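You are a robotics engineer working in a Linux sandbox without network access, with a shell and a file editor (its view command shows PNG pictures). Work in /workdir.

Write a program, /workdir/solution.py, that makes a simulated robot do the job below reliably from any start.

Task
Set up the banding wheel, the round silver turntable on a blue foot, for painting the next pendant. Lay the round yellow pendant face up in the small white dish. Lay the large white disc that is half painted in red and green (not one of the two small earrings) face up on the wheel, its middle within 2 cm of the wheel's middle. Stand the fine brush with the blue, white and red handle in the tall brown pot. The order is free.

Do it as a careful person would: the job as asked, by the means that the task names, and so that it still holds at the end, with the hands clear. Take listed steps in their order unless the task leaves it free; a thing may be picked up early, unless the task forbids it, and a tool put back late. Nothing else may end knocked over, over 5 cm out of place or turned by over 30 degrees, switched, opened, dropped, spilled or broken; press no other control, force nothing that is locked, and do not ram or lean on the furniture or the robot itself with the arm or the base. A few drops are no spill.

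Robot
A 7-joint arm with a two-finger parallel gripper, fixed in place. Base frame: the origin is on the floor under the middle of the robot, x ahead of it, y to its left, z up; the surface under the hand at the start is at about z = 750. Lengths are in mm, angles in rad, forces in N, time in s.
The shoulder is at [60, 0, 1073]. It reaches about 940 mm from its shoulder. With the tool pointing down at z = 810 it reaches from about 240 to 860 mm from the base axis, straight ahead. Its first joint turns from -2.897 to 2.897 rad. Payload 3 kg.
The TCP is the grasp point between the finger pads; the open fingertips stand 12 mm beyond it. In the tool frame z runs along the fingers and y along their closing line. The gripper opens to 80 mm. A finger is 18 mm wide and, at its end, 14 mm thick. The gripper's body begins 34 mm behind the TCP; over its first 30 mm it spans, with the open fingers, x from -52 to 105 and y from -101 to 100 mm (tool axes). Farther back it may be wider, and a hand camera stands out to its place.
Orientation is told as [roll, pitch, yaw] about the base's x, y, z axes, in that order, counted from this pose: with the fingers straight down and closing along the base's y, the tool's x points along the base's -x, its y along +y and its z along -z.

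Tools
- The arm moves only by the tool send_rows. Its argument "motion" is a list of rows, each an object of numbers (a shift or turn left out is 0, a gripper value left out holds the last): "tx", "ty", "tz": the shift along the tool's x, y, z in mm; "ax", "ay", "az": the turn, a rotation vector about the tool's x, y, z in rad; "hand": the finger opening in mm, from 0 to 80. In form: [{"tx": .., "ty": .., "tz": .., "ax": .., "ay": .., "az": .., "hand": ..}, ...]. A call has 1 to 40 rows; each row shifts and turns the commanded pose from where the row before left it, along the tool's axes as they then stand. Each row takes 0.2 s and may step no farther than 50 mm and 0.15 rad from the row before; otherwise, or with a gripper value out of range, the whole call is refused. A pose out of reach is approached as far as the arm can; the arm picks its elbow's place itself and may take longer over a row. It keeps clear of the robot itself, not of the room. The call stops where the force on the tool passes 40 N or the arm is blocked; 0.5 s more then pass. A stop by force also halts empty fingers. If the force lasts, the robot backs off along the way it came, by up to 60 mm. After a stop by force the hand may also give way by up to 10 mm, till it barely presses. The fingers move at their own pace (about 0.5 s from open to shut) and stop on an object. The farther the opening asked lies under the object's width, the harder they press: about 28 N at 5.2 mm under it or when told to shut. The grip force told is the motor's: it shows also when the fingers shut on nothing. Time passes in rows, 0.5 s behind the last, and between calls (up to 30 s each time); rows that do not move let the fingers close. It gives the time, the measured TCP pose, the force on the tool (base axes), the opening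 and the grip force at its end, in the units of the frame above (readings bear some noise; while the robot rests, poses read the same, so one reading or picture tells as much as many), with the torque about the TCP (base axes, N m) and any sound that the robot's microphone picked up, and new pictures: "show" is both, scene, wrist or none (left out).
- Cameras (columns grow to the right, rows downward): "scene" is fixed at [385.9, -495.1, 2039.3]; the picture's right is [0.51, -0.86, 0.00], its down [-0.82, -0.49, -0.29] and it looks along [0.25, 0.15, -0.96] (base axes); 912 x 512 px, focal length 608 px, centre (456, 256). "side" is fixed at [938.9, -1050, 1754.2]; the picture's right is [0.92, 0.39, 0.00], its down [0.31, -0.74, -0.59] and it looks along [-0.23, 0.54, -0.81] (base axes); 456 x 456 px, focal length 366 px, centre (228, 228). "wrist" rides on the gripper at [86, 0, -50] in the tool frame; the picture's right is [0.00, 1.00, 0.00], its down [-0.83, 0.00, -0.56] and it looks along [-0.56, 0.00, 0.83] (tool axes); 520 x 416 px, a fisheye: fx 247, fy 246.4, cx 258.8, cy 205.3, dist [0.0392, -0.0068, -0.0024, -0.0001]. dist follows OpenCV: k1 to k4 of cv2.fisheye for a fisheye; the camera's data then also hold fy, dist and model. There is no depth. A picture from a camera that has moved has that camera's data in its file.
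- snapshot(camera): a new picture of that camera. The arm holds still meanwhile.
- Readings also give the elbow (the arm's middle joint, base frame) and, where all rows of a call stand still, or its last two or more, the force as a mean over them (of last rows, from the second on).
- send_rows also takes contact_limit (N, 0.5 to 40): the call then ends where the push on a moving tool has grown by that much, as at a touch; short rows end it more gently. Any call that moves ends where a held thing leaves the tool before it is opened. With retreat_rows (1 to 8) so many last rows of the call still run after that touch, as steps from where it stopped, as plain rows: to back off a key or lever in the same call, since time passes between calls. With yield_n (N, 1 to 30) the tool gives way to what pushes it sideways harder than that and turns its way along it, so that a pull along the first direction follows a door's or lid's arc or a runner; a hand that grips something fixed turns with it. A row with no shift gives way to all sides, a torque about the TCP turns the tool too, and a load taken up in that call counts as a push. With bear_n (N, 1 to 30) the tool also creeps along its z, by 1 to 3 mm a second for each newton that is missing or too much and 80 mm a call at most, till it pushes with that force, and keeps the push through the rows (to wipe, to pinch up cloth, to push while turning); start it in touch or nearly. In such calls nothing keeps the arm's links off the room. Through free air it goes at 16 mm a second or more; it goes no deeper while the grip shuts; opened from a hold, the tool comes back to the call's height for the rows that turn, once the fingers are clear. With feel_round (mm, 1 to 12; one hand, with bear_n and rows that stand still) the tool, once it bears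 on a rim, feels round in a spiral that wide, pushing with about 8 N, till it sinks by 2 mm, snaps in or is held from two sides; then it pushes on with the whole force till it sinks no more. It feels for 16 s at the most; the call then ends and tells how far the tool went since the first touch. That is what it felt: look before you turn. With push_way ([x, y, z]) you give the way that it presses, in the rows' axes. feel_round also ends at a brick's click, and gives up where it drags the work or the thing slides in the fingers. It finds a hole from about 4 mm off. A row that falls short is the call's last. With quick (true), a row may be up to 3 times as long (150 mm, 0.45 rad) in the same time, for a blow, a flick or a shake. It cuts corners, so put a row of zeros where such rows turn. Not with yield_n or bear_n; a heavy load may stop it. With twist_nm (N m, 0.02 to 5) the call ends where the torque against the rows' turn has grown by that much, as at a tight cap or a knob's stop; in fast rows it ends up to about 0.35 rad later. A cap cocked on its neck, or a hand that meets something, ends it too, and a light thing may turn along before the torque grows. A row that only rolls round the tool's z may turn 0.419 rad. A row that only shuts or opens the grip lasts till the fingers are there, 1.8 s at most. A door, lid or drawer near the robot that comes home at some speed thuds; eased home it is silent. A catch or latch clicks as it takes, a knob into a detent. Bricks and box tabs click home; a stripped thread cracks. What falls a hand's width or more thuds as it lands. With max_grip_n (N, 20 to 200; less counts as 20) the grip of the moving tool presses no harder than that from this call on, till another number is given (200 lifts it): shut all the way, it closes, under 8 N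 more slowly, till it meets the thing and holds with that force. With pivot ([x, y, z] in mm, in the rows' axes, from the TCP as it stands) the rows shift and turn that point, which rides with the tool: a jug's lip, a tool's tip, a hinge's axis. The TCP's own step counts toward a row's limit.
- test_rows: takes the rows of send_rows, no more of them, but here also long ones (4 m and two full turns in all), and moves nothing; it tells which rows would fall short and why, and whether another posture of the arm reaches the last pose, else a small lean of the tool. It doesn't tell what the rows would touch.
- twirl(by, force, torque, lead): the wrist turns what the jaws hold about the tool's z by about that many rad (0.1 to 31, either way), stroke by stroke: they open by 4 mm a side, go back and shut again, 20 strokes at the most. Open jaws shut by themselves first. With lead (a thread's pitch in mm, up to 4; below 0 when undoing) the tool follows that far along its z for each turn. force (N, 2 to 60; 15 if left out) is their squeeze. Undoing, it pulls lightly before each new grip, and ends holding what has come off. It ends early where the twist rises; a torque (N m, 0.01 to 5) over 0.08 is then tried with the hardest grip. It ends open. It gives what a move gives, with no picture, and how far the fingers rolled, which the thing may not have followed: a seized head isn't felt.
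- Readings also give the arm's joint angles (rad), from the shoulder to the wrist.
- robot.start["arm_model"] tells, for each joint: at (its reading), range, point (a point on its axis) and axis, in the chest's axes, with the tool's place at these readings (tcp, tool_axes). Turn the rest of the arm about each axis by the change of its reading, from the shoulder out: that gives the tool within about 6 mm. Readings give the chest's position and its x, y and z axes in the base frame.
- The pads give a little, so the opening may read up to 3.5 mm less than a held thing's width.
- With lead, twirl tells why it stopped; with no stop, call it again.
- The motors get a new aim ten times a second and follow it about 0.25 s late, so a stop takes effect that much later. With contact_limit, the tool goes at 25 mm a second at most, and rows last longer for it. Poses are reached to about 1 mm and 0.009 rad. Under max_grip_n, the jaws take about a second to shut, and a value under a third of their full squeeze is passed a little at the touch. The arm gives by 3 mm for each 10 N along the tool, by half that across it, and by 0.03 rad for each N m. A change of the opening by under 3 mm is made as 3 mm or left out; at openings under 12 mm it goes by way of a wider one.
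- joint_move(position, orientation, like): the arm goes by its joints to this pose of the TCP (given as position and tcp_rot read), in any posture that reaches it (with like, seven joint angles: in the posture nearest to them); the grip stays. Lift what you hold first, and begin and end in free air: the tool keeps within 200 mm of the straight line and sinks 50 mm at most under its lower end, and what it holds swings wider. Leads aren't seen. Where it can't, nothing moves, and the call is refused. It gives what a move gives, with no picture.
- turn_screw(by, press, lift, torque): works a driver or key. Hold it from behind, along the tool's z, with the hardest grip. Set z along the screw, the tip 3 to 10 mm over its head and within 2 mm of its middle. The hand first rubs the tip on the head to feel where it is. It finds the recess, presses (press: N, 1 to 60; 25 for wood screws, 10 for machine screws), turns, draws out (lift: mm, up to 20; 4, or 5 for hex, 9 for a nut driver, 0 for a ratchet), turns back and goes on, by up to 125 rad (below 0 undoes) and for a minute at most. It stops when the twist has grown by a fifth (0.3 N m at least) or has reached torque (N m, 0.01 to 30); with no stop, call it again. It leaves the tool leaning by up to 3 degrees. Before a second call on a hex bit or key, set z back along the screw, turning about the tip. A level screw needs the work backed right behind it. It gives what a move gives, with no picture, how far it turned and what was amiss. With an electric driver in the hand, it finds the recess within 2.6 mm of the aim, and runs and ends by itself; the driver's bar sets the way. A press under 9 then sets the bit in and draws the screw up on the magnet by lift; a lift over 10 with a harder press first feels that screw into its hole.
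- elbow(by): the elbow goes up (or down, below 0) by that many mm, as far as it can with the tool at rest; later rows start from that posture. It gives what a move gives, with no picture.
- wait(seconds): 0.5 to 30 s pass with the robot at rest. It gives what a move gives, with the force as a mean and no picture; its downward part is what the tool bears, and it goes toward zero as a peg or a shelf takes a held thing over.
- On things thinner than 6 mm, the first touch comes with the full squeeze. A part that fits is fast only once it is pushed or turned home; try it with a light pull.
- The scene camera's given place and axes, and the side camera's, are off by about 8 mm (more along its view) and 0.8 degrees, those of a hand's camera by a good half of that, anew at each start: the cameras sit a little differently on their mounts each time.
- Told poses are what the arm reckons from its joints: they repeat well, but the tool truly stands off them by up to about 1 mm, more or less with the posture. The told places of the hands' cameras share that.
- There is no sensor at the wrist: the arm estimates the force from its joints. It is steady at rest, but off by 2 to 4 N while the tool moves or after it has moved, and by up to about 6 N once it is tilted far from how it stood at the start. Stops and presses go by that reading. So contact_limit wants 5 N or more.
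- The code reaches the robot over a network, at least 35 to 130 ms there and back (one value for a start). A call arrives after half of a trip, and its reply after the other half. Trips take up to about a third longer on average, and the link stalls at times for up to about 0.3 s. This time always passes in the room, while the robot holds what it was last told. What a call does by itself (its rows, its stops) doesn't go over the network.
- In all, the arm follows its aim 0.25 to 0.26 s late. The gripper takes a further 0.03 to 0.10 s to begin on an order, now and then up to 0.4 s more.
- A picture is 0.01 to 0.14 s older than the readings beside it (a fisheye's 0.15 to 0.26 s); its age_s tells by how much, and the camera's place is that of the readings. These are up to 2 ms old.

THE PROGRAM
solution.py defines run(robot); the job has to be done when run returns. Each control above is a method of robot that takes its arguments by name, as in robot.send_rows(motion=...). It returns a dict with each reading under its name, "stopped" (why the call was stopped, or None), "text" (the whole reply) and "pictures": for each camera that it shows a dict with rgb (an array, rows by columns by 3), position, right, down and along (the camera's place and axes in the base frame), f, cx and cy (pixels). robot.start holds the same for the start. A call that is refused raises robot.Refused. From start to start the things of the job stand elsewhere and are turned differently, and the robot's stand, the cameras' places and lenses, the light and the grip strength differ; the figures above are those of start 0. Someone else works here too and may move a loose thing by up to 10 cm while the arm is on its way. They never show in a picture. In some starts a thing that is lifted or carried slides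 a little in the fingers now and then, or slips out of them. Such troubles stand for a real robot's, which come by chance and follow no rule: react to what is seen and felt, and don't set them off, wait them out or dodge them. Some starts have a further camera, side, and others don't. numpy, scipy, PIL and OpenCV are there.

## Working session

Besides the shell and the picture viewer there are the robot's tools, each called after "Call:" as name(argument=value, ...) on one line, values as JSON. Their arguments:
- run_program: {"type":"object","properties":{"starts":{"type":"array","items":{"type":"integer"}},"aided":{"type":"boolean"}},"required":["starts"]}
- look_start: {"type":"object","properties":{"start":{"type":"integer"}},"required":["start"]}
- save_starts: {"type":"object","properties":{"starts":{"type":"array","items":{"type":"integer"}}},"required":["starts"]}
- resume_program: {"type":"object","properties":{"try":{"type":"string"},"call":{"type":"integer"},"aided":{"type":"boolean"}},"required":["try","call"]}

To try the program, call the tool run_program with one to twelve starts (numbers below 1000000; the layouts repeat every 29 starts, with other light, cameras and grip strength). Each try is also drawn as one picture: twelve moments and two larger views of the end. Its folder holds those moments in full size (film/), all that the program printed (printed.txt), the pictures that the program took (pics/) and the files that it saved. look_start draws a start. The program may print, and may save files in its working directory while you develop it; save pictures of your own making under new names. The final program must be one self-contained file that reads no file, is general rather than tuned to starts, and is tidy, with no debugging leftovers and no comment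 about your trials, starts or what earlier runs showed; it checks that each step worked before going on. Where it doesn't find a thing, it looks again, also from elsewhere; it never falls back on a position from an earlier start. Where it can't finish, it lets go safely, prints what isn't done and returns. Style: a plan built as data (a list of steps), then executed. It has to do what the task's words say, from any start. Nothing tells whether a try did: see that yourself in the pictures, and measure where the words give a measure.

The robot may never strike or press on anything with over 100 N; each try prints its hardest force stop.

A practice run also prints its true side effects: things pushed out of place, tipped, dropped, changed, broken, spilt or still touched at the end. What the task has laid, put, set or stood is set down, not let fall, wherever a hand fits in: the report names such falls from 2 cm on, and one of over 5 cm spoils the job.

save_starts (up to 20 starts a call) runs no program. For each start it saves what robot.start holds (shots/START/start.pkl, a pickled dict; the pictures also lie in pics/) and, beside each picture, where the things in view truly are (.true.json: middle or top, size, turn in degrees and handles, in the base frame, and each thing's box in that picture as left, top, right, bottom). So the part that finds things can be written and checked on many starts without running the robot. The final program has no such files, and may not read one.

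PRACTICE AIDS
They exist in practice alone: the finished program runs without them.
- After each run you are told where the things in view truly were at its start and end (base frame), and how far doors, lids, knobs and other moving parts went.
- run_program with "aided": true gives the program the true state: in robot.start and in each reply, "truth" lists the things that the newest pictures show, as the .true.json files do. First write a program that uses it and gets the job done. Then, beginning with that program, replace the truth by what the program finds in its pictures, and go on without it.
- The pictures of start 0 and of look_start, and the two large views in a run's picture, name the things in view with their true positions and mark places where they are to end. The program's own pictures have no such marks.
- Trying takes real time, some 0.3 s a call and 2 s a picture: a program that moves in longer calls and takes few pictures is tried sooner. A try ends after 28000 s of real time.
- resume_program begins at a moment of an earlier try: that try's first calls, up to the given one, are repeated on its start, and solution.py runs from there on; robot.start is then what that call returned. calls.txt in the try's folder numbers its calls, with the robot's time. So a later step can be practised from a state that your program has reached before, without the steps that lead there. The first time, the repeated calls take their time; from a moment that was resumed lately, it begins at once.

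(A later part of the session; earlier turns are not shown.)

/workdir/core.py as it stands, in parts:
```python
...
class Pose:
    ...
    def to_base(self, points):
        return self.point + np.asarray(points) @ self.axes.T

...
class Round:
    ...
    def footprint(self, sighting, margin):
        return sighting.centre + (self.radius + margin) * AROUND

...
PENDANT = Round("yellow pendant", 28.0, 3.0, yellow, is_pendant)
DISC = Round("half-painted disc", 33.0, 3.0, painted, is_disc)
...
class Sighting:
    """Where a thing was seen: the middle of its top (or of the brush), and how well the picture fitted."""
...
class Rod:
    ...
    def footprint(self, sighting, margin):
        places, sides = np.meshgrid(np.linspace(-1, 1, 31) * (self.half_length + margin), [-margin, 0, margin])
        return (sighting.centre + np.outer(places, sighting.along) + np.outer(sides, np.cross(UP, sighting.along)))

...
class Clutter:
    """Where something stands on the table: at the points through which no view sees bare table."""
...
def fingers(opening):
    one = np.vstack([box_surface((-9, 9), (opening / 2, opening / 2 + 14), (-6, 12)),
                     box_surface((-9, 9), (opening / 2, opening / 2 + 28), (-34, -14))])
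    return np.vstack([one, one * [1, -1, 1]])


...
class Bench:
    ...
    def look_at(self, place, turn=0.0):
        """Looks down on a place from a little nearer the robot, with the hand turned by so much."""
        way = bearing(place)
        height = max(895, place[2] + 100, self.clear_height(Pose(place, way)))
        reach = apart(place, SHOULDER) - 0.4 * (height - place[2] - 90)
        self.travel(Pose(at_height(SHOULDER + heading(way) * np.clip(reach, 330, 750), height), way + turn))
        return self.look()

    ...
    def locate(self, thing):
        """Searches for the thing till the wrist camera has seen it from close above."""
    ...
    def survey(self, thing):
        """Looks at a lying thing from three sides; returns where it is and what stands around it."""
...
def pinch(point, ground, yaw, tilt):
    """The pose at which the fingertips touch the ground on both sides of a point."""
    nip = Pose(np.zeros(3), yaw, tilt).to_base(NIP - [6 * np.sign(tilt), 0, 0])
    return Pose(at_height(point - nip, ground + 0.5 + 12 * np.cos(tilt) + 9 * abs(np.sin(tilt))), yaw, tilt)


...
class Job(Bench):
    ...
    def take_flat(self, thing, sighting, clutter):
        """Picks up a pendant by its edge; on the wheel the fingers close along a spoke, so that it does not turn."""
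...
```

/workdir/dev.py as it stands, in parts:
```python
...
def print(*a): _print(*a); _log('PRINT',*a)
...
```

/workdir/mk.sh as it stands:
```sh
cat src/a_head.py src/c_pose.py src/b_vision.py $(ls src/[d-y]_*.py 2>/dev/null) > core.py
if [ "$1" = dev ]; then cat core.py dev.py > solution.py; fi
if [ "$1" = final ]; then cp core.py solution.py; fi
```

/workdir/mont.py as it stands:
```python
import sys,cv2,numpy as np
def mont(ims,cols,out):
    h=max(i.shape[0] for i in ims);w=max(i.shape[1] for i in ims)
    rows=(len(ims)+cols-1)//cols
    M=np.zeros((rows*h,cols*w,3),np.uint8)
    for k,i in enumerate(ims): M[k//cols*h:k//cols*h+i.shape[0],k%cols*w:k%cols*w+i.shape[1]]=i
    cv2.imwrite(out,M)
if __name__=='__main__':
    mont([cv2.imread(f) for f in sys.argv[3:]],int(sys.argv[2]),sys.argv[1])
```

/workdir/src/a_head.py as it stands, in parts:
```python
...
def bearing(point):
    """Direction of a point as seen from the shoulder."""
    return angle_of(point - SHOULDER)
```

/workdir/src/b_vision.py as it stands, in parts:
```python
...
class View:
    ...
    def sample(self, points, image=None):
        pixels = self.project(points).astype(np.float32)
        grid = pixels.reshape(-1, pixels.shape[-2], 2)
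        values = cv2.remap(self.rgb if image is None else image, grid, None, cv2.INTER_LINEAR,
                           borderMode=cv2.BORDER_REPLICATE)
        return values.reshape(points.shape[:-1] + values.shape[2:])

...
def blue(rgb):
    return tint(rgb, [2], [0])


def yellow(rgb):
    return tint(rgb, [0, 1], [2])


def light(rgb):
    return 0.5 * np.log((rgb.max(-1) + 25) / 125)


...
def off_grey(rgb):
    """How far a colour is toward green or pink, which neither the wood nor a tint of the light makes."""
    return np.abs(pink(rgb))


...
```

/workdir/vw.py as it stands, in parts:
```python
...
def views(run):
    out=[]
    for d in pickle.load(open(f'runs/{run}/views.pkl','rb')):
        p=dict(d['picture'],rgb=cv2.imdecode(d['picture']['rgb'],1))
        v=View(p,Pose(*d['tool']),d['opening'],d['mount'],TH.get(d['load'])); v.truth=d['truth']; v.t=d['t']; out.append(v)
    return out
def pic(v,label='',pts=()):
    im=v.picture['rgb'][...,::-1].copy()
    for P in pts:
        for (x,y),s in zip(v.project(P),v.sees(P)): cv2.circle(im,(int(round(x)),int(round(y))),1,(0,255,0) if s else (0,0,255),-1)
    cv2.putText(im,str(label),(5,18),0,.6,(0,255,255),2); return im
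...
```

```bash
cd /workdir && cat src/g_bench.py src/h_job.py
```

```text
# ----------------------------------------------------------------------------------- looking and getting about

WHEEL_TOP = TABLE + WHEEL.height
HOLDERS = (WHEEL, DISH, POT)


class Bench:
    """What is known of the things on the table, and the ways to look for them and to move above them."""

    def __init__(self, robot):
        self.robot, self.arm = robot, Arm(robot)
        self.home = self.arm.pose
        self.overviews = {name: View(picture) for name, picture in robot.start["pictures"].items() if name != "wrist"}
        self.mount_error = np.zeros(6)
        self.view = None
        self.known = {}
        self.skyline = TABLE + POT.height
        self.hang = 0.0
        self.failed_grasps = []

    def clear_height(self, pose):
        """The height at which the hand, turned like this, passes over everything, even if the brush swings down."""
        depth = -(np.vstack([HAND_BODY, fingers(80)]) @ pose.axes[2]).min()
        return self.skyline + 20 + max(depth, self.hang if self.arm.load is BRUSH else 0.0)

    def detour(self, begin, end):
        """Poses that lead a load past the pot and the dish on the robot's side, so that it cannot fall in."""
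        way = at_height(end.point - begin.point, 0)
        if not self.arm.load or apart(begin.point, end.point) < 150:
            return []
        inward = np.cross(UP, way) / np.linalg.norm(way)
        inward *= np.sign(inward @ (SHOULDER - begin.point))
        offsets = [self.known[holder].centre - begin.point for holder in (POT, DISH)
                   if holder in self.known and apart(self.known[holder].centre, end.point) > 110]
        passes = sorted((offset @ way / (way @ way), offset @ inward + 90) for offset in offsets)
        return [begin.toward(end, share).shifted(aside * inward) for share, aside in passes
                if 0.05 < share < 0.95 and 10 < aside < 250]

    def way_to(self, goal):
        """Up, and across to the goal or to where it is safe above it; far out, the hand comes in to turn."""
        here, shares = self.arm.pose, np.linspace(0, 1, 9)
        height = max(self.clear_height(here.toward(goal, share)) for share in shares)
        begin, end = (pose.raised_to(max(height, pose.point[2])) for pose in (here, goal))
        way = [begin] if here.point[2] < height - 3 else []
        if max(stretch(begin.toward(end, share)) for share in shares) > max(695, stretch(begin), stretch(end)) + 1:
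            inner = begin.drawn_in(570), end.drawn_in(570)
            return [*way, inner[0], *self.detour(*inner), inner[1], end]
        return [*way, *self.detour(begin, end), end]

    def travel(self, goal):
        way = self.way_to(goal)
        if not way[-1].is_near(self.arm.pose):
            self.arm.move(*way)

    def look(self):
        """Takes a picture from the wrist, and keeps track of the wheel, the dish and the pot if they are near."""
        self.view = View(self.arm.picture(), self.arm.pose, self.arm.opening, self.mount_error, self.arm.load)
        for holder in HOLDERS:
            if holder in self.known and apart(self.view.origin, self.known[holder].centre) < 250:
                self.spot(self.view, holder, self.known[holder].centre)
        return self.view

    def look_at(self, place, turn=0.0):
        """Looks down on a place from a little nearer the robot, with the hand turned by so much."""
        way = bearing(place)
        height = max(895, place[2] + 100, self.clear_height(Pose(place, way)))
        reach = apart(place, SHOULDER) - 0.4 * (height - place[2] - 90)
        self.travel(Pose(at_height(SHOULDER + heading(way) * np.clip(reach, 330, 750), height), way + turn))
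        return self.look()

    def ground(self, point):
        on_wheel = WHEEL in self.known and apart(point, self.known[WHEEL].centre) < WHEEL.radius
        return WHEEL_TOP if on_wheel else TABLE

    def spot(self, view, thing, around, half=130):
        """Finds the thing near a place in a wrist view and notes where it is; None if it is not there."""
        if thing in HOLDERS:
            found = thing.find(view, at_height(around, TABLE + thing.height), half)
        else:
            found = [sighting for level in (TABLE, WHEEL_TOP)
                     for sighting in thing.find(view, at_height(around, level + thing.height), half)
                     if self.ground(sighting.centre) == level]
        if not found:
            return None
        self.known[thing] = max(found, key=lambda sighting: sighting.quality)
        return self.known[thing]

    def hints(self, thing):
        """Places where the fixed cameras seem to show the thing."""
        for view in self.overviews.values():
            found = thing.find(view, at_height(SHOULDER + [450, 0, 0], TABLE + thing.height), 750)
            yield from [sighting.centre for sighting in found if 300 < apart(sighting.centre, SHOULDER) < 900][:2]

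    def places_to_look(self, thing):
        """Where it was last; where the fixed cameras show it, with the arm here and there; then everywhere."""
        if thing in self.known:
            yield self.known[thing].centre
        else:
            yield from self.hints(thing)
        for arm_aside in (False, True):
            if arm_aside:
                self.travel(self.home)
            self.overviews = {name: View(self.robot.snapshot(camera=name)["pictures"][name]) for name in self.overviews}
            yield from self.hints(thing)
        for reach, angles in ((640, np.linspace(-1.0, 1.2, 7)), (420, np.linspace(1.2, -1.0, 5))):
            yield from (at_height(SHOULDER + reach * heading(angle), TABLE + 100) for angle in angles)

    def views_of(self, thing):
        """Locates the thing, and gives that view of it and then, as they are asked for, two from other sides."""
        centre = self.locate(thing).centre
        yield self.view
        yield from (self.look_at(centre, turn) for turn in (-1.3, 1.4))

    def locate(self, thing):
        """Searches for the thing till the wrist camera has seen it from close above."""
        if not self.arm.load:
            self.arm.set_fingers(80)
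        for place in self.places_to_look(thing):
            sighting = self.spot(self.look_at(place), thing, place, 240)
            if sighting and apart(sighting.centre, place) > 70:
                sighting = self.spot(self.look_at(sighting.centre), thing, sighting.centre)
            if sighting:
                return sighting
        raise Missing(f"the {thing.name} is nowhere to be seen")

    def survey(self, thing):
        """Looks at a lying thing from three sides; returns where it is and what stands around it."""
        views, sightings = [], []
        for view in self.views_of(thing):
            views.append(view)
            sightings += filter(None, [self.spot(view, thing, self.known[thing].centre)])
            if sightings and self.ground(sightings[0].centre) == WHEEL_TOP:
                return sightings[0], None
        centres = np.array([sighting.centre for sighting in sightings])
        if not sightings or np.ptp(centres, axis=0).max() > 9:
            raise Trouble(f"the {thing.name} has moved")
        mean = self.known[thing] = Sighting(centres.mean(0), 1.0, along=sightings[0].along)
        return mean, Clutter(views, thing.footprint(mean, 5))

    def room_for(self, points, but=None):
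        """The least distance from these points to the wheel, the dish and the pot."""
        room = np.inf
        for holder in HOLDERS:
            if holder in self.known and holder is not but:
                centre = self.known[holder].centre
                aside = np.linalg.norm(points[:, :2] - centre[:2], axis=1) - holder.radius
                room = min(room, np.hypot(np.maximum(aside, 0), np.maximum(points[:, 2] - centre[2], 0)).min())
        return room

    def rate(self, pose, opening, clutter=None, touching=None):
        """The cost of a pose for being far out or close to other things; infinite if it cannot be taken."""
        if stretch(pose) > 708:
            return np.inf
        body, tips = pose.to_base(HAND_BODY), pose.to_base(fingers(opening + 4))
        room = min(self.room_for(np.vstack([body, wrist_underside(pose)])), self.room_for(tips, but=touching),
                   body[:, 2].min() - TABLE)
        if room < 5:
            return np.inf
        cost = (max(0.0, stretch(pose) - 675) / 12) ** 2 + (max(0.0, 30 - room) / 6) ** 2
        cost += 8 * sum(apart(pose.point, failed.point) < 10 and abs(np.sin(pose.yaw - failed.yaw)) < 0.4
                        for failed in self.failed_grasps)
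        for points, weight in ((tips, 1.0), (body - 4 * UP, 0.3)):
            low = points[points[:, 2] < TABLE + 42]
            if clutter and len(low):
                cost += weight * clutter.at(np.maximum(low, [-np.inf, -np.inf, TABLE + 2])).sum()
        return cost

    def choose(self, options, what):
        """The cheapest of the (cost, pose, ...) options that the arm can get to."""
        for option in sorted((option for option in options if option[0] < np.inf), key=lambda o: o[0])[:25]:
            if self.arm.can_follow(*self.way_to(option[1]), option[1]):
                return option[1:]
        raise Trouble(f"the hand cannot get at {what}")


# ------------------------------------------------------------------------------------------------ the job

IN_DISH, ON_WHEEL = 14.0, 12.0    # how far from its holder's middle a pendant may lie


def yaws_at(point, liked=0.6):
    """The yaws that the wrist allows above this point, each with a small cost for being off the liked turn."""
    return [(0.3 * (turn - liked) ** 2, bearing(point) + turn) for turn in np.arange(-1.8, 3.4, 0.15)]


def pinch(point, ground, yaw, tilt):
    """The pose at which the fingertips touch the ground on both sides of a point."""
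    nip = Pose(np.zeros(3), yaw, tilt).to_base(NIP - [6 * np.sign(tilt), 0, 0])
    return Pose(at_height(point - nip, ground + 0.5 + 12 * np.cos(tilt) + 9 * abs(np.sin(tilt))), yaw, tilt)


def brush_pinch(centre, along, place, tilt, reverse=False):
    """The pinch at a place on the lying brush, with the camera toward the bristles unless reversed."""
    point = centre + place * along
    yaw = wrap(angle_of(along if reverse else -along), bearing(point) - 2.35)
    return pinch(point, centre[2] - BRUSH.height, yaw, tilt)


# Grips on the brush as (cost, place, tilt, reverse). Only those near the ferrule let the handle reach the pot's
# floor; the others serve to shift the brush to where the hand has room for such a grip.
STANDING_GRIPS = [(abs(place - 52) / 6 + 10 * abs(tilt + 0.2), place, tilt, False)
                  for place in (46, 52, 57) for tilt in (-0.1, -0.2, -0.28)]
SHIFTING_GRIPS = [(14 + abs(place) / 25 + 6 * abs(tilt), place, tilt, reverse) for reverse in (False, True)
                  for place in range(-65, 60, 8) for tilt in (-0.2, 0.0, 0.2, 0.35, 0.5)]


class Job(Bench):
    """The steps of the job and their checks."""

    def __init__(self, robot):
        super().__init__(robot)
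        self.measured = False
        self.taken_from = None
        self.fallen = set()

    def measure_wheel(self):
        """Finds the wheel, and from three views of its edge how the wrist camera truly sits."""
        centre = self.locate(WHEEL).centre
        views = [self.view, self.look_at(centre + 45 * UP, -1.3), self.look_at(centre - 15 * UP, 1.4)]
        sightings = [self.spot(view, WHEEL, centre) for view in views]
        if None in sightings:
            raise Trouble("the wheel's edge does not show")
        mount_error, centre, misfit = fit_mount(views, [sighting.edge for sighting in sightings], centre)
        self.measured = misfit < 1.0
        if self.measured:
            self.mount_error, self.known[WHEEL] = mount_error, Sighting(centre, 1.0)

    def pick_up(self, thing, sighting, grasp):
        """Goes down on the thing, sees that it is still there, and grips it."""
        self.travel(grasp)
        self.arm.set_fingers(thing.opening)
        self.failed_grasps.append(grasp)
        if self.arm.lower(grasp.shifted(35 * UP)) > 4:
            raise Trouble(f"the hand met something above the {thing.name}")
        now = self.spot(self.look(), thing, sighting.centre)
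        if now and apart(now.centre, sighting.centre) > 9:
            raise Trouble(f"the {thing.name} has moved")
        if self.arm.lower(grasp, beyond=4) > 2:
            raise Trouble(f"the hand met something beside the {thing.name}")
        self.arm.grip(thing)
        self.taken_from, self.failed_grasps = grasp, []
        self.fallen.discard(thing)

    def put_down(self, pose):
        """Lays the load on the bare surface at this pose and lets go."""
        self.travel(pose)
        self.arm.lower(pose, beyond=4)
        self.let_go(self.arm.load.opening)

    def let_go(self, opening):
        self.arm.set_fingers(opening)
        self.travel(self.arm.pose)

    def take_flat(self, thing, sighting, clutter):
        """Picks up a pendant by its edge; on the wheel the fingers close along a spoke, so that it does not turn."""
        ground = self.ground(sighting.centre)
        under = WHEEL if ground == WHEEL_TOP else None
        spoke = sighting.centre - self.known[WHEEL].centre if under else np.zeros(3)
        options = []
        for cost, yaw in yaws_at(sighting.centre):
            for tilt in (0.0, -0.15, -0.27, 0.15, 0.3, 0.45, 0.6):
                grasp = pinch(sighting.centre, ground, yaw, tilt)
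                options.append((cost + 12 * abs(tilt) + abs(spoke @ heading(yaw)) / 4
                                + self.rate(grasp, thing.opening, clutter, under), grasp))
        self.pick_up(thing, sighting, *self.choose(options, f"the {thing.name}"))

    def lay_flat(self, thing, holder, leans, spread, stand_off):
        """Sets the held pendant down on the middle of the holder, leaning it by one of leans if need be.

        The hand first looks from stand_off beside that place, and comes in low from there.
        """
        for _ in range(5):
            centre = self.known[holder].centre
            liked = wrap(angle_of(self.taken_from.point - centre) - bearing(centre), -2.35) if stand_off else 0.6
            options = []
            for cost, yaw in yaws_at(centre, liked):
                for lean in leans:
                    pose = pinch(centre, centre[2], yaw, self.taken_from.tilt + lean)
                    rating = self.rate(pose, 2 * thing.radius + spread, None, holder) + sum(
                        self.rate(pose.shifted(share * (stand_off * heading(yaw) + 70 * UP) + 14 * UP), 80)
                        for share in (0.5, 1.0) if stand_off)
                    options.append((cost + 20 * abs(lean) + rating, pose))
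            pose, = self.choose(options, f"the {holder.name}")
            self.travel(pose.shifted(stand_off * heading(pose.yaw)))
            now = self.spot(self.look(), holder, centre) or self.locate(holder)
            if apart(now.centre, centre) > 8 or abs(self.arm.pose.yaw - pose.yaw) > 0.05:
                continue
            pose = pose.shifted(now.centre - centre)
            self.arm.move(pose.shifted(14 * UP))
            if (rim_is_there(self.look(), holder, now.centre) and -8 < self.arm.lower(pose, beyond=9) < 10
                    and rim_is_there(self.look(), holder, now.centre)):
                self.let_go(2 * thing.radius + spread)
                self.known[thing] = Sighting(now.centre, 0.0)
                return
        raise Trouble(f"the {thing.name} could not be set down on the {holder.name}")

    def lay_pendant(self):
        pendant, clutter = self.survey(PENDANT)
        if apart(pendant.centre, self.known[DISH].centre) > IN_DISH:
            self.take_flat(PENDANT, pendant, clutter)
            self.lay_flat(PENDANT, DISH, leans=(0.0, -0.15, 0.15, -0.3, 0.3), spread=6, stand_off=95)

    def lay_disc(self):
        if PENDANT in self.known and self.ground(self.known[PENDANT].centre) == WHEEL_TOP:
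            raise Trouble("the wheel is not free")
        disc, clutter = self.survey(DISC)
        if DISC in self.fallen or apart(disc.centre, self.known[WHEEL].centre) > ON_WHEEL:
            self.take_flat(DISC, disc, clutter)
            self.lay_flat(DISC, WHEEL, leans=(0.0,), spread=12, stand_off=0)

    def lies_on(self, thing, holder, within):
        """Whether the thing shows its painted face in the middle of the holder."""
        for view in self.views_of(holder):
            centre = self.known[holder].centre
            sighting = self.spot(view, thing, centre)
            if sighting:
                return apart(sighting.centre, centre) < within
        return False

    def take_brush(self):
        """Picks up the brush near its ferrule, if need be after shifting it; returns the place held."""
        for _ in range(3):
            brush, clutter = self.survey(BRUSH)
            options = []
            for cost, *grip in STANDING_GRIPS + SHIFTING_GRIPS:
                grasp = brush_pinch(brush.centre, brush.along, *grip)
                options.append((cost + self.rate(grasp, BRUSH.opening, clutter, WHEEL), grasp, (cost, *grip)))
            grasp, grip = self.choose(options, "the brush")
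            self.hang = 0.0
            if grip in STANDING_GRIPS:
                self.pick_up(BRUSH, brush, grasp)
                return grip[1]
            rest, self.known[BRUSH] = self.choose(self.brush_rests(brush, clutter, grip[1:]), "a free place")
            self.pick_up(BRUSH, brush, grasp)
            self.put_down(rest)
        raise Trouble("the brush lies where the hand cannot take it by its front end")

    def brush_rests(self, brush, clutter, grip):
        """Options for laying the brush, held by this grip, on bare table nearby with room for a standing grip."""
        rests = [Sighting(centre, 0.0, along=heading(bearing(centre) + np.pi + turn))
                 for centre in level_grid(at_height(brush.centre, TABLE + BRUSH.height), 160, 20).reshape(-1, 3)
                 for turn in np.linspace(-1.5, 1.5, 7)]
        taken = clutter.at(np.array([BRUSH.footprint(rest, 14) for rest in rests])).sum(1)
        costs = 2 * taken + [apart(rest.centre, brush.centre) / 40 for rest in rests]
        for index in np.argsort(costs)[:400]:
            rest = rests[index]
            if self.room_for(BRUSH.footprint(rest, 14)) > 15:
                pose, regrasp = (brush_pinch(rest.centre, rest.along, *each) for each in (grip, (52, -0.2)))
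                yield (costs[index] + sum(self.rate(each, BRUSH.opening + 6, clutter) for each in (pose, regrasp)),
                       pose, rest)

    def insertions(self, pot, held):
        """Options for the pose at which the handle's end stands on the pot's floor and the brush leans a little."""
        for _, yaw in yaws_at(pot):
            for lean in (0.15, 0.25, 0.35, 0.0, -0.15, -0.3):
                pose = Pose(np.zeros(3), yaw, np.pi / 2 - lean - held.droop)
                foot = at_height(pot, TABLE + FLOOR) + heading(yaw) * POT.height * np.tan(lean) / 2
                pose = pose.shifted(foot - pose.to_base(held.end))
                turn = yaw - bearing(pot)
                cost = 12 * abs(lean - 0.15) + 4 * pose.tilt * min(abs(turn + 1.6), abs(turn - 2.3) + 0.3)
                if -0.05 < pose.tilt < 1.3:
                    yield cost + self.rate(pose, 30), pose

    def stand_brush(self):
        """Turns the brush upright short of the pot, looks at both, and stands it on the pot's floor."""
        if BRUSH in self.fallen and self.brush_stands():
            return
        held = HeldBrush(self.take_brush(), -self.taken_from.tilt)
        self.hang, aimed = BRUSH.half_length + held.place + NIP[2], False
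        for _ in range(8):
            centre, end = self.known[POT].centre, held.end
            pose, = self.choose(self.insertions(centre, held), "the pot")
            above = pose.shifted(centre + 30 * UP - pose.to_base(end))
            if not aimed:
                self.travel(above.shifted(120 * heading(pose.yaw)).drawn_in(max(570, apart(centre, SHOULDER) - 130)))
                held.watch(self.look())
                aimed = self.spot(self.view, POT, centre) or self.locate(POT)
                continue
            self.travel(above)
            held.watch(self.look())
            if np.linalg.norm(held.end - end) > 15:
                continue
            aimed = (pot_is_there(self.view, centre) and self.arm.lower(pose, beyond=9) < 25
                     and pot_is_there(self.look(), centre))
            if aimed:
                self.arm.set_fingers(30)
                self.skyline = TABLE + FLOOR + 2 * BRUSH.half_length
                self.arm.move(self.arm.pose.shifted(-80 * pose.axes[:, 2]))
                return
        raise Trouble("the brush could not be stood in the pot")

    def brush_stands(self):
        return any(brush_stands_in(view, self.known[POT].centre) for view in self.views_of(POT))

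    def back_off(self, goal=None):
        """Lays any load back where it came from, and lifts the hand clear or takes it to the goal."""
        try:
            if self.arm.load:
                self.put_down(self.taken_from)
            self.travel(goal or self.arm.pose)
        except (Trouble, self.robot.Refused) as trouble:
            print(f"While backing off: {trouble}")

    def carry_out(self, step):
        """Does the step till its check holds or patience runs out; tells whether it holds."""
        patience = 12
        while patience > 0:
            patience -= 1
            try:
                step.do(self)
                if step.holds(self):
                    return True
                print(f"Again ({step.what}): the check failed")
            except (Trouble, self.robot.Refused) as trouble:
                print(f"Again ({step.what}): {trouble}")
                if isinstance(trouble, Missing):
                    patience -= 4
                if isinstance(trouble, Slip):
                    self.fallen.add(trouble.thing)
                    self.known[trouble.thing] = Sighting(at_height(self.arm.pose.point, TABLE), 0.0)
                self.back_off()
        return False

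    def still_holds(self, step):
        try:
            return step.holds(self)
        except (Trouble, self.robot.Refused):
            self.back_off()
            return False


@dataclass(frozen=True)
class Step:
    what: str
    do: Callable
    holds: Callable


PLAN = [
    Step("measure the wheel", Job.measure_wheel, lambda job: job.measured),
    Step("find the dish", lambda job: job.locate(DISH), lambda job: DISH in job.known),
    Step("find the pot", lambda job: job.locate(POT), lambda job: POT in job.known),
    Step("lay the yellow pendant in the dish", Job.lay_pendant, lambda job: job.lies_on(PENDANT, DISH, IN_DISH)),
    Step("lay the half-painted disc on the wheel", Job.lay_disc, lambda job: job.lies_on(DISC, WHEEL, ON_WHEEL)),
    Step("stand the fine brush in the pot", Job.stand_brush, Job.brush_stands),
]


def run(robot):
    job = Job(robot)
    done = [job.carry_out(step) for step in PLAN]
    done = [worked and (job.still_holds(step) or job.carry_out(step)) for step, worked in zip(PLAN, done)]
    job.back_off(job.home)
    for step, worked in zip(PLAN, done):
        if not worked:
            print(f"Not done: {step.what}")
```

```bash
cd /workdir && cat dev.py exp5.py vw.py
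```

```text
# ===== development logging
import pickle as _pk, time as _tm
_LOG=[]; _OUT=[]
def _log(*a): _OUT.append(' '.join(str(x) for x in a))
def _truth(arm):
    return {x['name']:x for x in (arm.reading.get('truth') or []) if isinstance(x,dict)}
_send=Arm.send
def _send2(self,rows,**o):
    try: return _send(self,rows,**o)
    finally:
        r=self.reading;p=self.pose;self.n=getattr(self,'n',0)+1
        if 'show' not in o: _log('  t',r['t'],len(rows),'guard' if 'contact_limit' in o else '',np.round(p.point,1),np.round(np.degrees([p.yaw-bearing(p.point),p.tilt])),'w',r['width'],r['gripper_force'],'F',r['ft_force'],(r['stopped'] or '')[:60].replace('the force on the tool changed by as much','touch'),r.get('sound',''))
Arm.send=_send2
_look=Bench.look
def _look2(self):
    v=_look(self); _LOG.append(dict(picture=dict(v.picture,rgb=cv2.imencode('.png',v.picture['rgb'])[1]),tool=(v.tool.point,v.tool.yaw,v.tool.tilt,v.tool.roll),opening=v.opening,mount=self.mount_error,load=v.load and v.load.name,truth=_truth(self.arm),t=self.arm.reading['t']))
    _log('LOOK',len(_LOG)-1); return v
Bench.look=_look2
_spot=Bench.spot
def _spot2(self,view,thing,around,half=130):
    s=_spot(self,view,thing,around,half)
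    if thing not in HOLDERS or half!=130 or (s and self.arm.load): _log(' spot',thing.name,s and (np.round(s.centre,1),round(float(s.quality),2)))
    return s
Bench.spot=_spot2
_choose=Bench.choose
def _choose2(self,options,what):
    options=list(options); r=_choose(self,options,what); c=[o[0] for o in options if o[1] is r[0]][0]
    _log('CHOOSE',what,'cost',round(c,1),'rank',sum(o[0]<c for o in options),np.round(r[0].point),np.round(np.degrees([r[0].yaw-bearing(r[0].point),r[0].tilt])),'stretch',round(stretch(r[0])),r[1] if len(r)>1 and isinstance(r[1],tuple) else ''); return r
Bench.choose=_choose2
def _wrapf(n):
    f=globals()[n]
    def g(*a):
        r=f(*a); _log(' '+n,np.round(float(r),3) if not isinstance(r,tuple) else [np.round(x,3) for x in r]); return r
    globals()[n]=g
for _n in ('rim_is_there','pot_is_there','brush_stands_in','fit_mount'): _wrapf(_n)
_watch=HeldBrush.watch
def _watch2(self,view):
    _watch(self,view); _log(' droop',round(float(self.droop),2))
HeldBrush.watch=_watch2
_print=print
def print(*a): _print(*a); _log('PRINT',*a)
_run=run
def run(robot):
    try: _run(robot)
    finally:
        open('log.txt','w').write('\n'.join(_OUT)); _pk.dump(_LOG,open('views.pkl','wb'))

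def flip(job,thing,name):
    arm=job.arm; centre=job.known[WHEEL].centre
    def rep(tag):
        job.look(); t=_truth(arm).get(name); r=arm.reading
        print(tag,r['t'],r['width'],r['ft_force'],t and (np.round(arm.pose.to_tool(np.array(t['centre']))),t['tilt']))
    def at(yaw,back,h,tilt):
        p=Pose(np.zeros(3),yaw,tilt); return p.shifted(centre-back*heading(yaw)+h*UP-p.to_base(NIP))
    opts=[]
    for cost,yaw in yaws_at(centre):
        way=[at(yaw,83+thing.radius,12,.7),at(yaw,75+thing.radius*.75,12,.7),at(yaw,75,19,.7),at(yaw,45,19,.7),at(yaw,0,14,0)]
        opts.append((cost+sum((max(0,stretch(p)-660)/12)**2 for p in way),*way))
    way=job.choose(opts,'rim')
    job.travel(way[0]); arm.lower(way[0]); rep('begin')
    for p in way[1:]:
        ok=arm.send(arm.rows([p],4.0,0.06),contact_limit=15); rep(ok)
    job.put_down(pinch(centre,804,way[0].yaw,0)); job.look_at(centre); rep('end')
def run(robot):
    job=Job(robot); arm=job.arm
    job.measure_wheel(); job.known[DISH]=Sighting(np.array([573.,481,776]),1); job.known[POT]=Sighting(np.array([617.,317,845]),1)
    try:
        s=Sighting(np.array([443.,593,753]),1); job.look_at(s.centre)
        job.take_flat(PENDANT,s,None); flip(job,PENDANT,'yellow pendant')
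        job.lay_pendant()
        s=job.locate(DISC); job.take_flat(DISC,s,None); flip(job,DISC,'half-painted pendant')
    except Trouble as e: print(e)
import pickle,glob,sys,numpy as np,cv2
from core import *
from mont import mont
TH={t.name:t for t in (WHEEL,DISH,POT,PENDANT,DISC,BRUSH)}
def views(run):
    out=[]
    for d in pickle.load(open(f'runs/{run}/views.pkl','rb')):
        p=dict(d['picture'],rgb=cv2.imdecode(d['picture']['rgb'],1))
        v=View(p,Pose(*d['tool']),d['opening'],d['mount'],TH.get(d['load'])); v.truth=d['truth']; v.t=d['t']; out.append(v)
    return out
def pic(v,label='',pts=()):
    im=v.picture['rgb'][...,::-1].copy()
    for P in pts:
        for (x,y),s in zip(v.project(P),v.sees(P)): cv2.circle(im,(int(round(x)),int(round(y))),1,(0,255,0) if s else (0,0,255),-1)
    cv2.putText(im,str(label),(5,18),0,.6,(0,255,255),2); return im
if __name__=='__main__':
    V=views(sys.argv[1]); idx=[int(a) for a in sys.argv[2:]]
    mont([pic(V[i],i) for i in idx],min(3,len(idx)),'v/a.png')
```

```bash
cd /workdir && python3 - <<'E'
s=open('exp5.py').read()
s=s.replace("""        s=Sighting(np.array([443.,593,753]),1); job.look_at(s.centre)
        job.take_flat(PENDANT,s,None); flip""","""        s=Sighting(np.array([443.,593,753]),1); vs=[job.look_at(s.centre,t) for t in (0,-1.3,1.4)]
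        job.take_flat(PENDANT,s,Clutter(vs,PENDANT.footprint(s,5))); flip""")
s=s.replace("s=job.locate(DISC); job.take_flat(DISC,s,None)","s,c=job.survey(DISC); job.take_flat(DISC,s,c)")
open('exp5.py','w').write(s)
E
sh mk.sh; cat core.py exp5.py dev.py > solution.py; head -40 runs/022_start2/calls.txt | cut -c1-150
```

```text
1 3.3 s send_rows
2 4.1 s send_rows
3 7.4 s send_rows
4 8.2 s send_rows
5 13.6 s send_rows
6 14.4 s send_rows
7 18.8 s send_rows
8 19.6 s send_rows
9 22.0 s send_rows
10 22.8 s send_rows
11 27.0 s send_rows
12 27.8 s send_rows
13 28.5 s test_rows
14 32.6 s send_rows
15 33.4 s send_rows
16 35.2 s send_rows
17 35.9 s send_rows
18 39.5 s send_rows
19 41.4 s send_rows
20 41.8 s test_rows
21 44.9 s send_rows
22 46.0 s send_rows
23 50.0 s send_rows
24 50.7 s send_rows
25 51.3 s snapshot
26 51.4 s snapshot
27 54.6 s send_rows
28 54.7 s snapshot
29 54.8 s snapshot
30 61.1 s send_rows
31 61.9 s send_rows
32 64.3 s send_rows
33 65.1 s send_rows
34 67.5 s send_rows
35 68.3 s send_rows
36 70.8 s send_rows
37 71.6 s send_rows
38 74.2 s send_rows
39 74.9 s send_rows
40 77.8 s send_rows
```

Call:
resume_program(try="runs/022_start2", call=24, aided=true)

```text
start 2: the program ran to its end; ended at 115 s after 31 calls; force stops 0; side effects: ring pendant tipped; ring pendant was dropped, not set down; picture: runs/025_start2/film.png
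truly, at the start (base frame, mm): yellow pendant middle [296.0, 694.0, 805.0], turned 73.0 degrees; mixing dish middle [573.0, 481.0, 763.0], turned -29.0 degrees; half-painted pendant middle [646.0, 161.0, 751.0], turned 151.0 degrees; banding wheel top top [297.0, 665.0, 804.0], turned -45.0 degrees; fine paint brush middle [782.0, 188.0, 753.0], turned 162.0 degrees; brush pot middle [617.0, 317.0, 797.0], turned 6.0 degrees; bangle stand middle [1275.0, 247.0, 865.0], turned 143.0 degrees; flat paint brush middle [403.0, 453.0, 754.0], turned -53.0 degrees; resin brush middle [426.0, 476.0, 753.0], turned -49.0 degrees
truly, at the end (base frame, mm): yellow pendant middle [443.0, 593.0, 751.0], turned 67.0 degrees; mixing dish middle [573.0, 481.0, 763.0], turned -29.0 degrees; half-painted pendant middle [646.0, 161.0, 751.0], turned 151.0 degrees; banding wheel top top [297.0, 665.0, 804.0], turned -47.0 degrees; fine paint brush middle [782.0, 188.0, 753.0], turned 162.0 degrees; brush pot middle [617.0, 317.0, 797.0], turned 6.0 degrees; bangle stand middle [1275.0, 247.0, 865.0], turned 143.0 degrees; square pendant blank middle [487.0, 643.0, 752.0], turned -39.0 degrees; resin brush middle [426.0, 476.0, 753.0], turned -49.0 degrees; flat paint brush middle [403.0, 453.0, 754.0], turned -53.0 degrees; square pendant blank middle [541.0, 711.0, 752.0], turned -54.0 degrees; banding wheel base middle [297.0, 665.0, 768.0], turned -45.0 degrees; round pendant blank middle [445.0, 757.0, 751.0], turned -30.0 degrees; banding wheel middle [297.0, 665.0, 798.0], turned to -1.7 degrees (shut 0.0, open 360.0); orange paint jar middle [680.0, 542.0, 768.0], turned -79.0 degrees; orange paint jar lid middle [680.0, 542.0, 785.0], turned -79.0 degrees
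truly, parts that move: banding wheel turns from 0 (shut) to 360 (open) degrees: -1.7 at the start, -1.7 to -1.7 on the way, -1.7 at the end
the hand met something beside the yellow pendant
```

```bash
cd /workdir && cat runs/025_start2/log.txt; python3 vw.py 025_start2 3 4 5 6
```

```text
  t 57.5 31  [ 402.2 -535.2  948. ] [0. 0.] w 80.0 0.1 F [-1.3, 1.3, 2.4]  
LOOK 0
 spot banding wheel None
  t 60.7 9  [ 572.3 -376.5  949.9] [-0. -0.] w 80.0 0.0 F [-1.7, 0.6, 0.8]  
LOOK 1
 spot banding wheel None
  t 63.9 9  [ 674.1 -167.4  949.6] [-0.  0.] w 80.0 0.1 F [-1.7, -0.7, 0.5]  
LOOK 2
 spot banding wheel None
  t 67.1 9  [691.5  64.2 948.5] [0. 0.] w 80.0 0.0 F [-0.5, 0.7, 0.7]  
LOOK 3
 spot banding wheel None
  t 70.4 9  [627.7 285.7 950.8] [-0. -0.] w 80.0 0.0 F [-0.2, -1.2, 1.8]  
LOOK 4
 spot banding wheel None
  t 73.7 9  [487.9 470.9 950.6] [-0. -0.] w 80.0 0.0 F [0.2, 0.6, 0.5]  
LOOK 5
 spot banding wheel (array([296.2, 670.8, 804. ]), 0.72)
  t 77.1 10  [293.9 665.5 903.5] [-0.  0.] w 80.0 0.1 F [-0.3, -0.8, 1.7]  
LOOK 6
  t 81.1 13  [298.3 666.  950.1] [-74.   0.] w 80.0 0.0 F [-2.0, 0.5, 1.7]  
LOOK 7
  t 87.3 24  [297.1 663.1 895.2] [80.  0.] w 80.0 0.1 F [-1.6, 1.1, 0.9]  
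LOOK 8
 fit_mount [array([2.50e-02, 1.53e+00, 2.59e+00, 2.00e-03, 1.20e-02, 0.00e+00]), array([296.623, 665.544, 804.   ]), np.float64(0.236)]
  t 91.9 15  [432.5 575.9 895.1] [-0.  0.] w 80.0 0.0 F [-2.0, 1.0, 0.7]  
LOOK 9
  t 95.9 13  [431.3 575.7 894.8] [-75.   0.] w 80.0 0.0 F [-1.4, 0.4, 2.0]  
LOOK 10
  t 102.1 24  [431.2 575.2 895.1] [80.  0.] w 80.0 0.0 F [0.8, 0.3, 1.8]  
LOOK 11
CHOOSE the yellow pendant cost 0.2 rank 0 [443. 593. 762.] [69.  0.] stretch 627 
  t 105.0 5  [443.  593.6 876.8] [69. -0.] w 80.0 0.1 F [-0.4, -0.8, 1.9]  
  t 106.0 1  [443.  593.4 876.8] [69. -0.] w 73.9 0.0 F [-0.4, -0.8, 1.8]  
  t 109.7 16 guard [442.2 593.5 797.3] [69.  0.] w 73.9 0.0 F [-0.9, 1.3, 2.3]  
LOOK 12
 spot yellow pendant None
  t 113.3 13 guard [444.2 593.3 766.6] [69.  0.] w 73.9 0.1 F [-1.0, 1.1, 1.2] stopped in row 11: touch  
  t 114.7 6 guard [443.8 593.2 766.4] [69. -0.] w 73.9 0.0 F [-0.8, 0.7, 2.2] stopped in row 4: touch a 
PRINT the hand met something beside the yellow pendant
```

View /workdir/v/a.png

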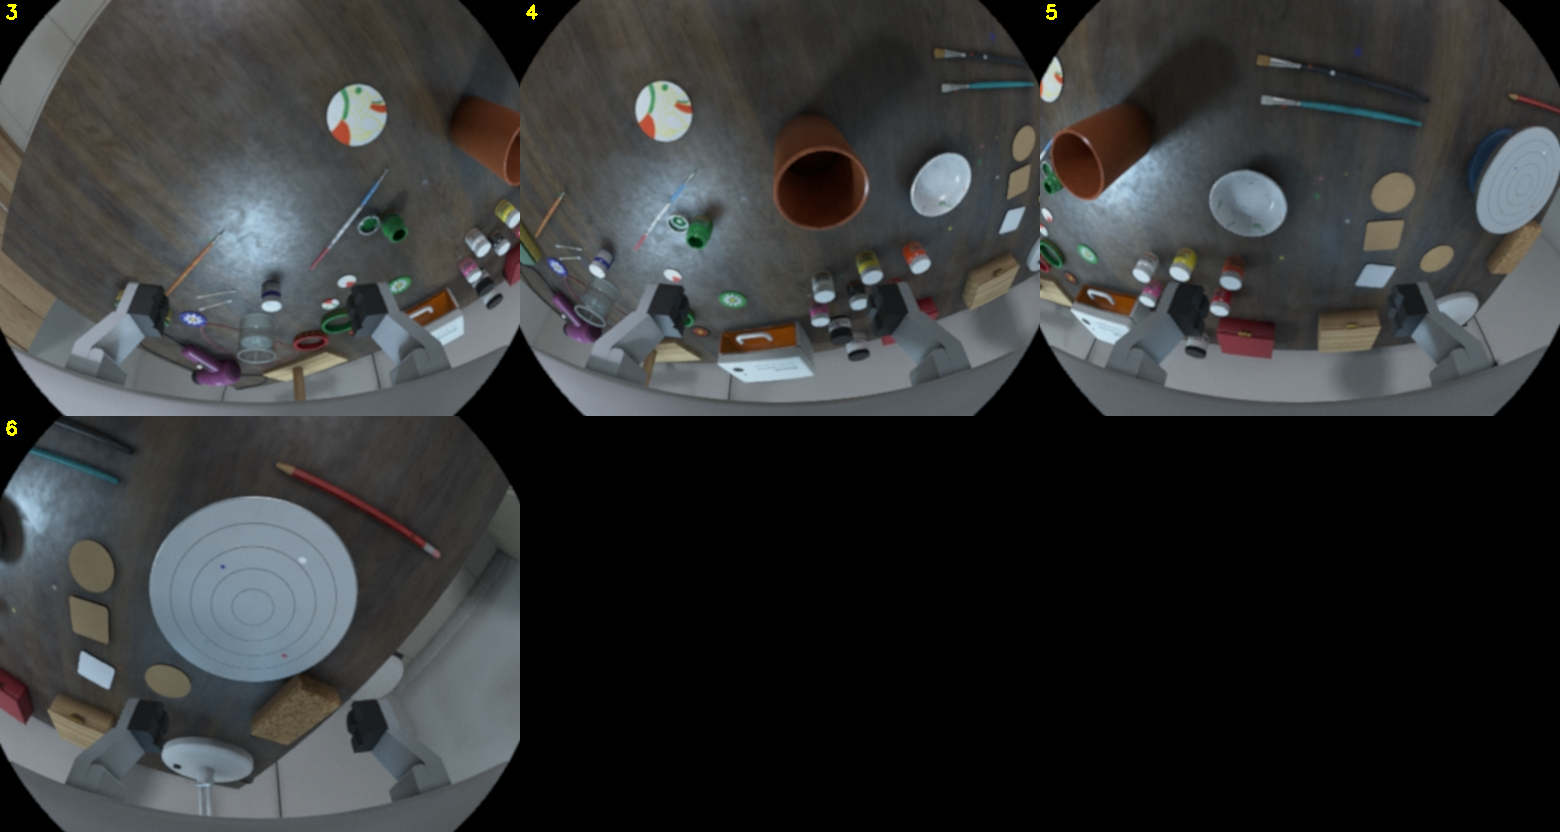

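```bash
cd /workdir && cat > t15.py <<'E'
from vw import *
V=views('025_start2'); s=Sighting(np.array([443.,593,753]),1)
c=Clutter(V[9:12],PENDANT.footprint(s,5))
g=pinch(s.centre,750,bearing(s.centre)+np.radians(69),0)
tips=g.to_base(fingers(78)); tips=tips[tips[:,2]<760]
ims=[]
for v,m in zip(V[9:12],c.masks):
    ims.append(pic(v,'',[tips])); 
for v,m in zip(V[9:12],c.masks):
    ims.append(np.repeat((m*255).astype(np.uint8)[...,None],3,2))
ims.append(pic(V[12],'12',[tips]))
mont(ims,3,'v/a.png')
for v in V[9:13]:
    for p in ([443,593,753],[488,644,753],[445,757,753],[400,540,750]):
        rgb=v.sample(np.array([[p]],float))[0,0]; print(np.round(rgb),np.round([light(rgb),blue(rgb),off_grey(rgb),yellow(rgb)],2),end=' | ')
    print()
E
python3 t15.py
```

```text
[186. 171. 136.] [ 0.26 -0.23  0.05  0.16] | [165. 153. 124.] [ 0.21 -0.21  0.05  0.15] | [166. 155. 125.] [ 0.21 -0.21  0.05  0.15] | [74. 76. 77.] [-0.1   0.03  0.01 -0.03] | 
[166. 149. 119.] [ 0.21 -0.25  0.04  0.16] | [156. 142. 114.] [ 0.19 -0.23  0.04  0.15] | [159. 146. 116.] [ 0.19 -0.23  0.05  0.16] | [71. 73. 73.] [-0.12  0.02  0.01 -0.02] | 
[197. 179. 146.] [ 0.29 -0.23  0.03  0.15] | [167. 154. 128.] [ 0.21 -0.2   0.04  0.14] | [179. 165. 132.] [ 0.24 -0.23  0.05  0.16] | [87. 86. 88.] [-0.05  0.01  0.01 -0.02] | 
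[190. 172. 139.] [ 0.27 -0.24  0.03  0.15] | [188. 170. 140.] [ 0.27 -0.23  0.03  0.14] | [218. 197. 158.] [ 0.33 -0.25  0.04  0.16] | [88. 85. 87.] [-0.05 -0.01  0.02 -0.02] | 
```

View /workdir/v/a.png

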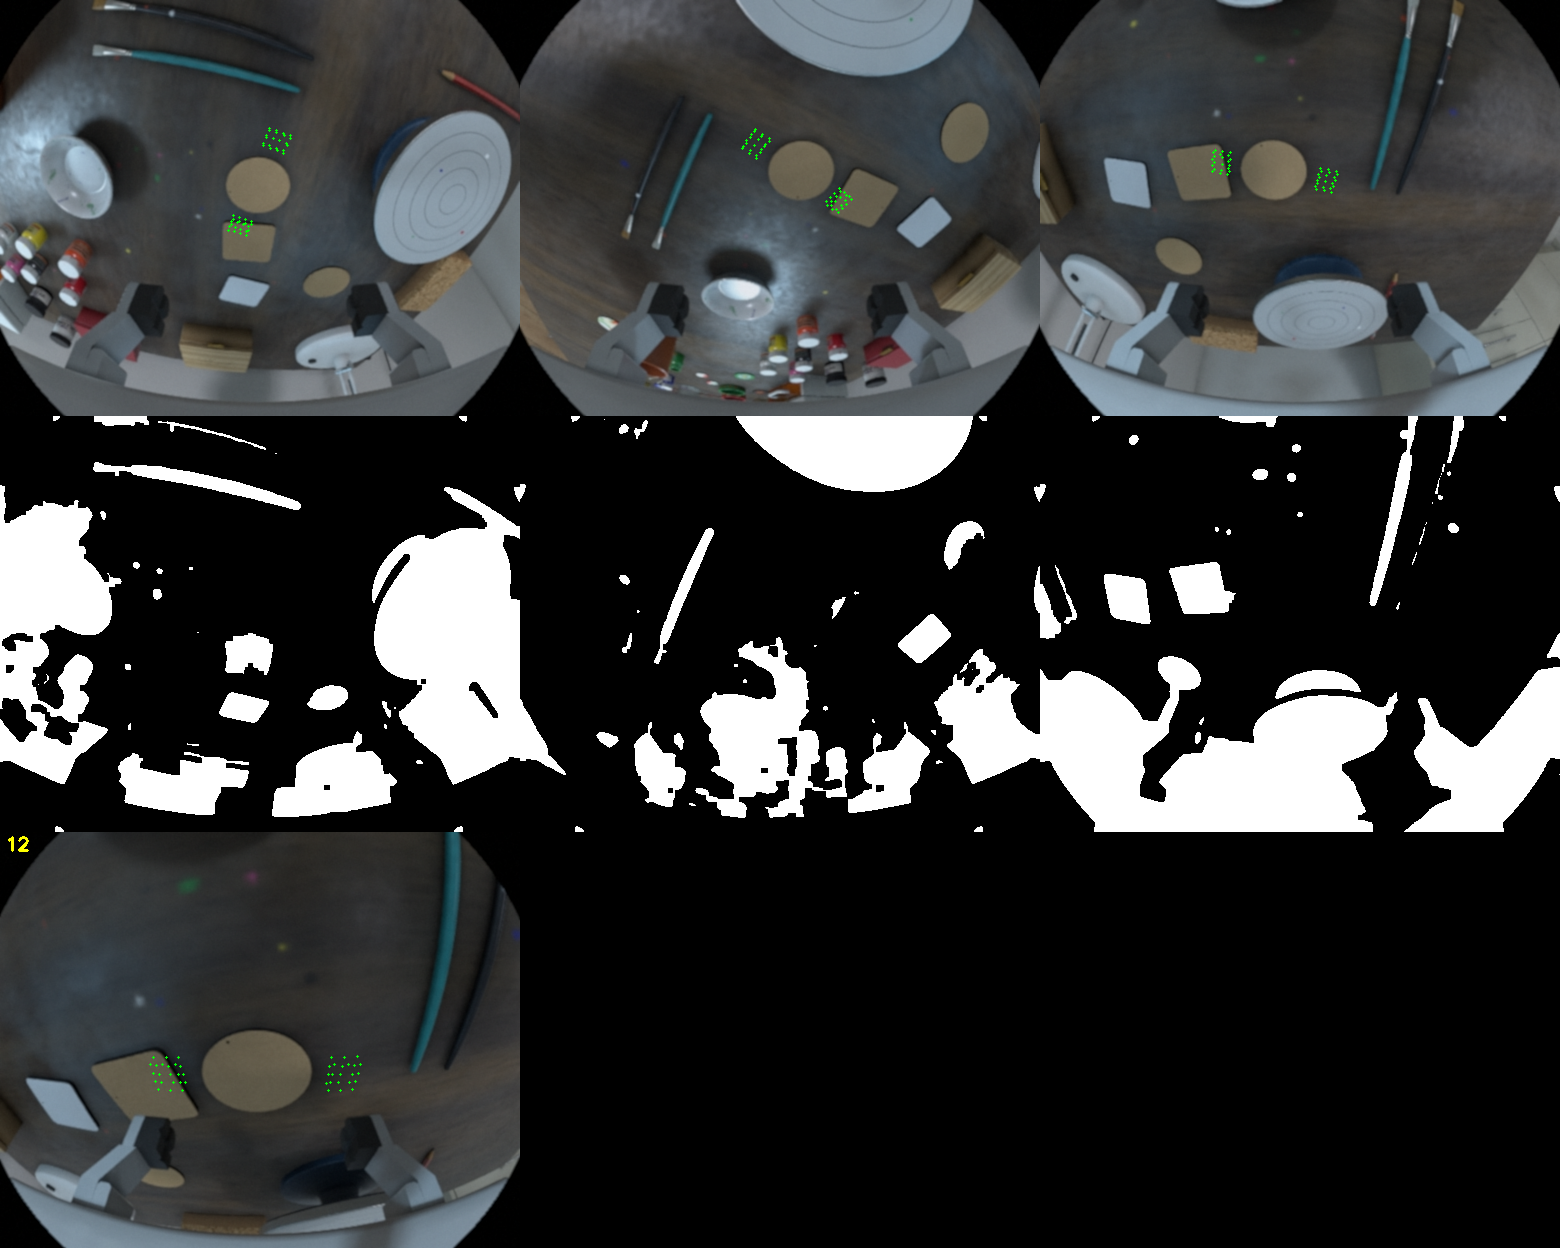

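```bash
cd /workdir && cat t8.py | head -20; cat > t15.py <<'E'
from vw import *
import glob,os,random
runs=[r.split('/')[1] for r in glob.glob('runs/0[12]*_start*/views.pkl')]
seen={}
for r in sorted(runs): seen[r.split('_')[1]]=r
random.seed(1); ims=[]
for r in seen.values():
    try: V=views(r)
    except Exception as e: continue
    V=[v for v in V if abs(v.tool.tilt)<.05 and v.tool.point[2]>880]
    if not V: continue
    v=random.choice(V); rgb=cv2.GaussianBlur(v.rgb,(0,0),1.0); t=light(rgb)-blue(rgb)
    im=pic(v,r); im[t>0.22]=(255,0,0); im[t>0.26]=(0,255,0); im[t>0.3]=(0,0,255); ims.append(cv2.resize(im,None,fx=.75,fy=.75))
mont(ims[:16],4,'v/a.png')
E
python3 t15.py
```

```text
from vw import *
import os,dataclasses
def allviews(pre=('011','013')):
    for r in sorted(os.listdir('runs')):
        if r[:3] in pre and os.path.exists(f'runs/{r}/views.pkl'):
            for i,v in enumerate(views(r)): yield r,i,v
if __name__=='__main__':
  D=[]
  for r,i,v in allviews():
    t=v.truth.get('half-painted pendant')
    if not t or v.load is DISC or t['tilt']>3: continue
    c=at_height(t['centre'],t['foot_top_z'][1])
    if apart(v.origin,c)<170 and v.sees(c+33*AROUND).mean()>.8 and abs(v.tool.tilt)<.3: D.append((r,i,v,c))
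  print(len(D))
  for name,f in (('light',light),('a',lambda x:light(x)-.5*blue(x)+off_grey(x)),('b',lambda x:light(x)-.3*blue(x)+.5*off_grey(x)),('c',lambda x:light(x)-.5*np.clip(blue(x),0,1)+off_grey(x)),('d',lambda x:light(x)-.7*np.clip(blue(x),0,1)+1.5*off_grey(x))):
    th=dataclasses.replace(DISC,stands_out=f)
    for lev in (753,807):
        R=[]
        for r,i,v,c in D:
            if abs(c[2]-lev)>2: continue
```

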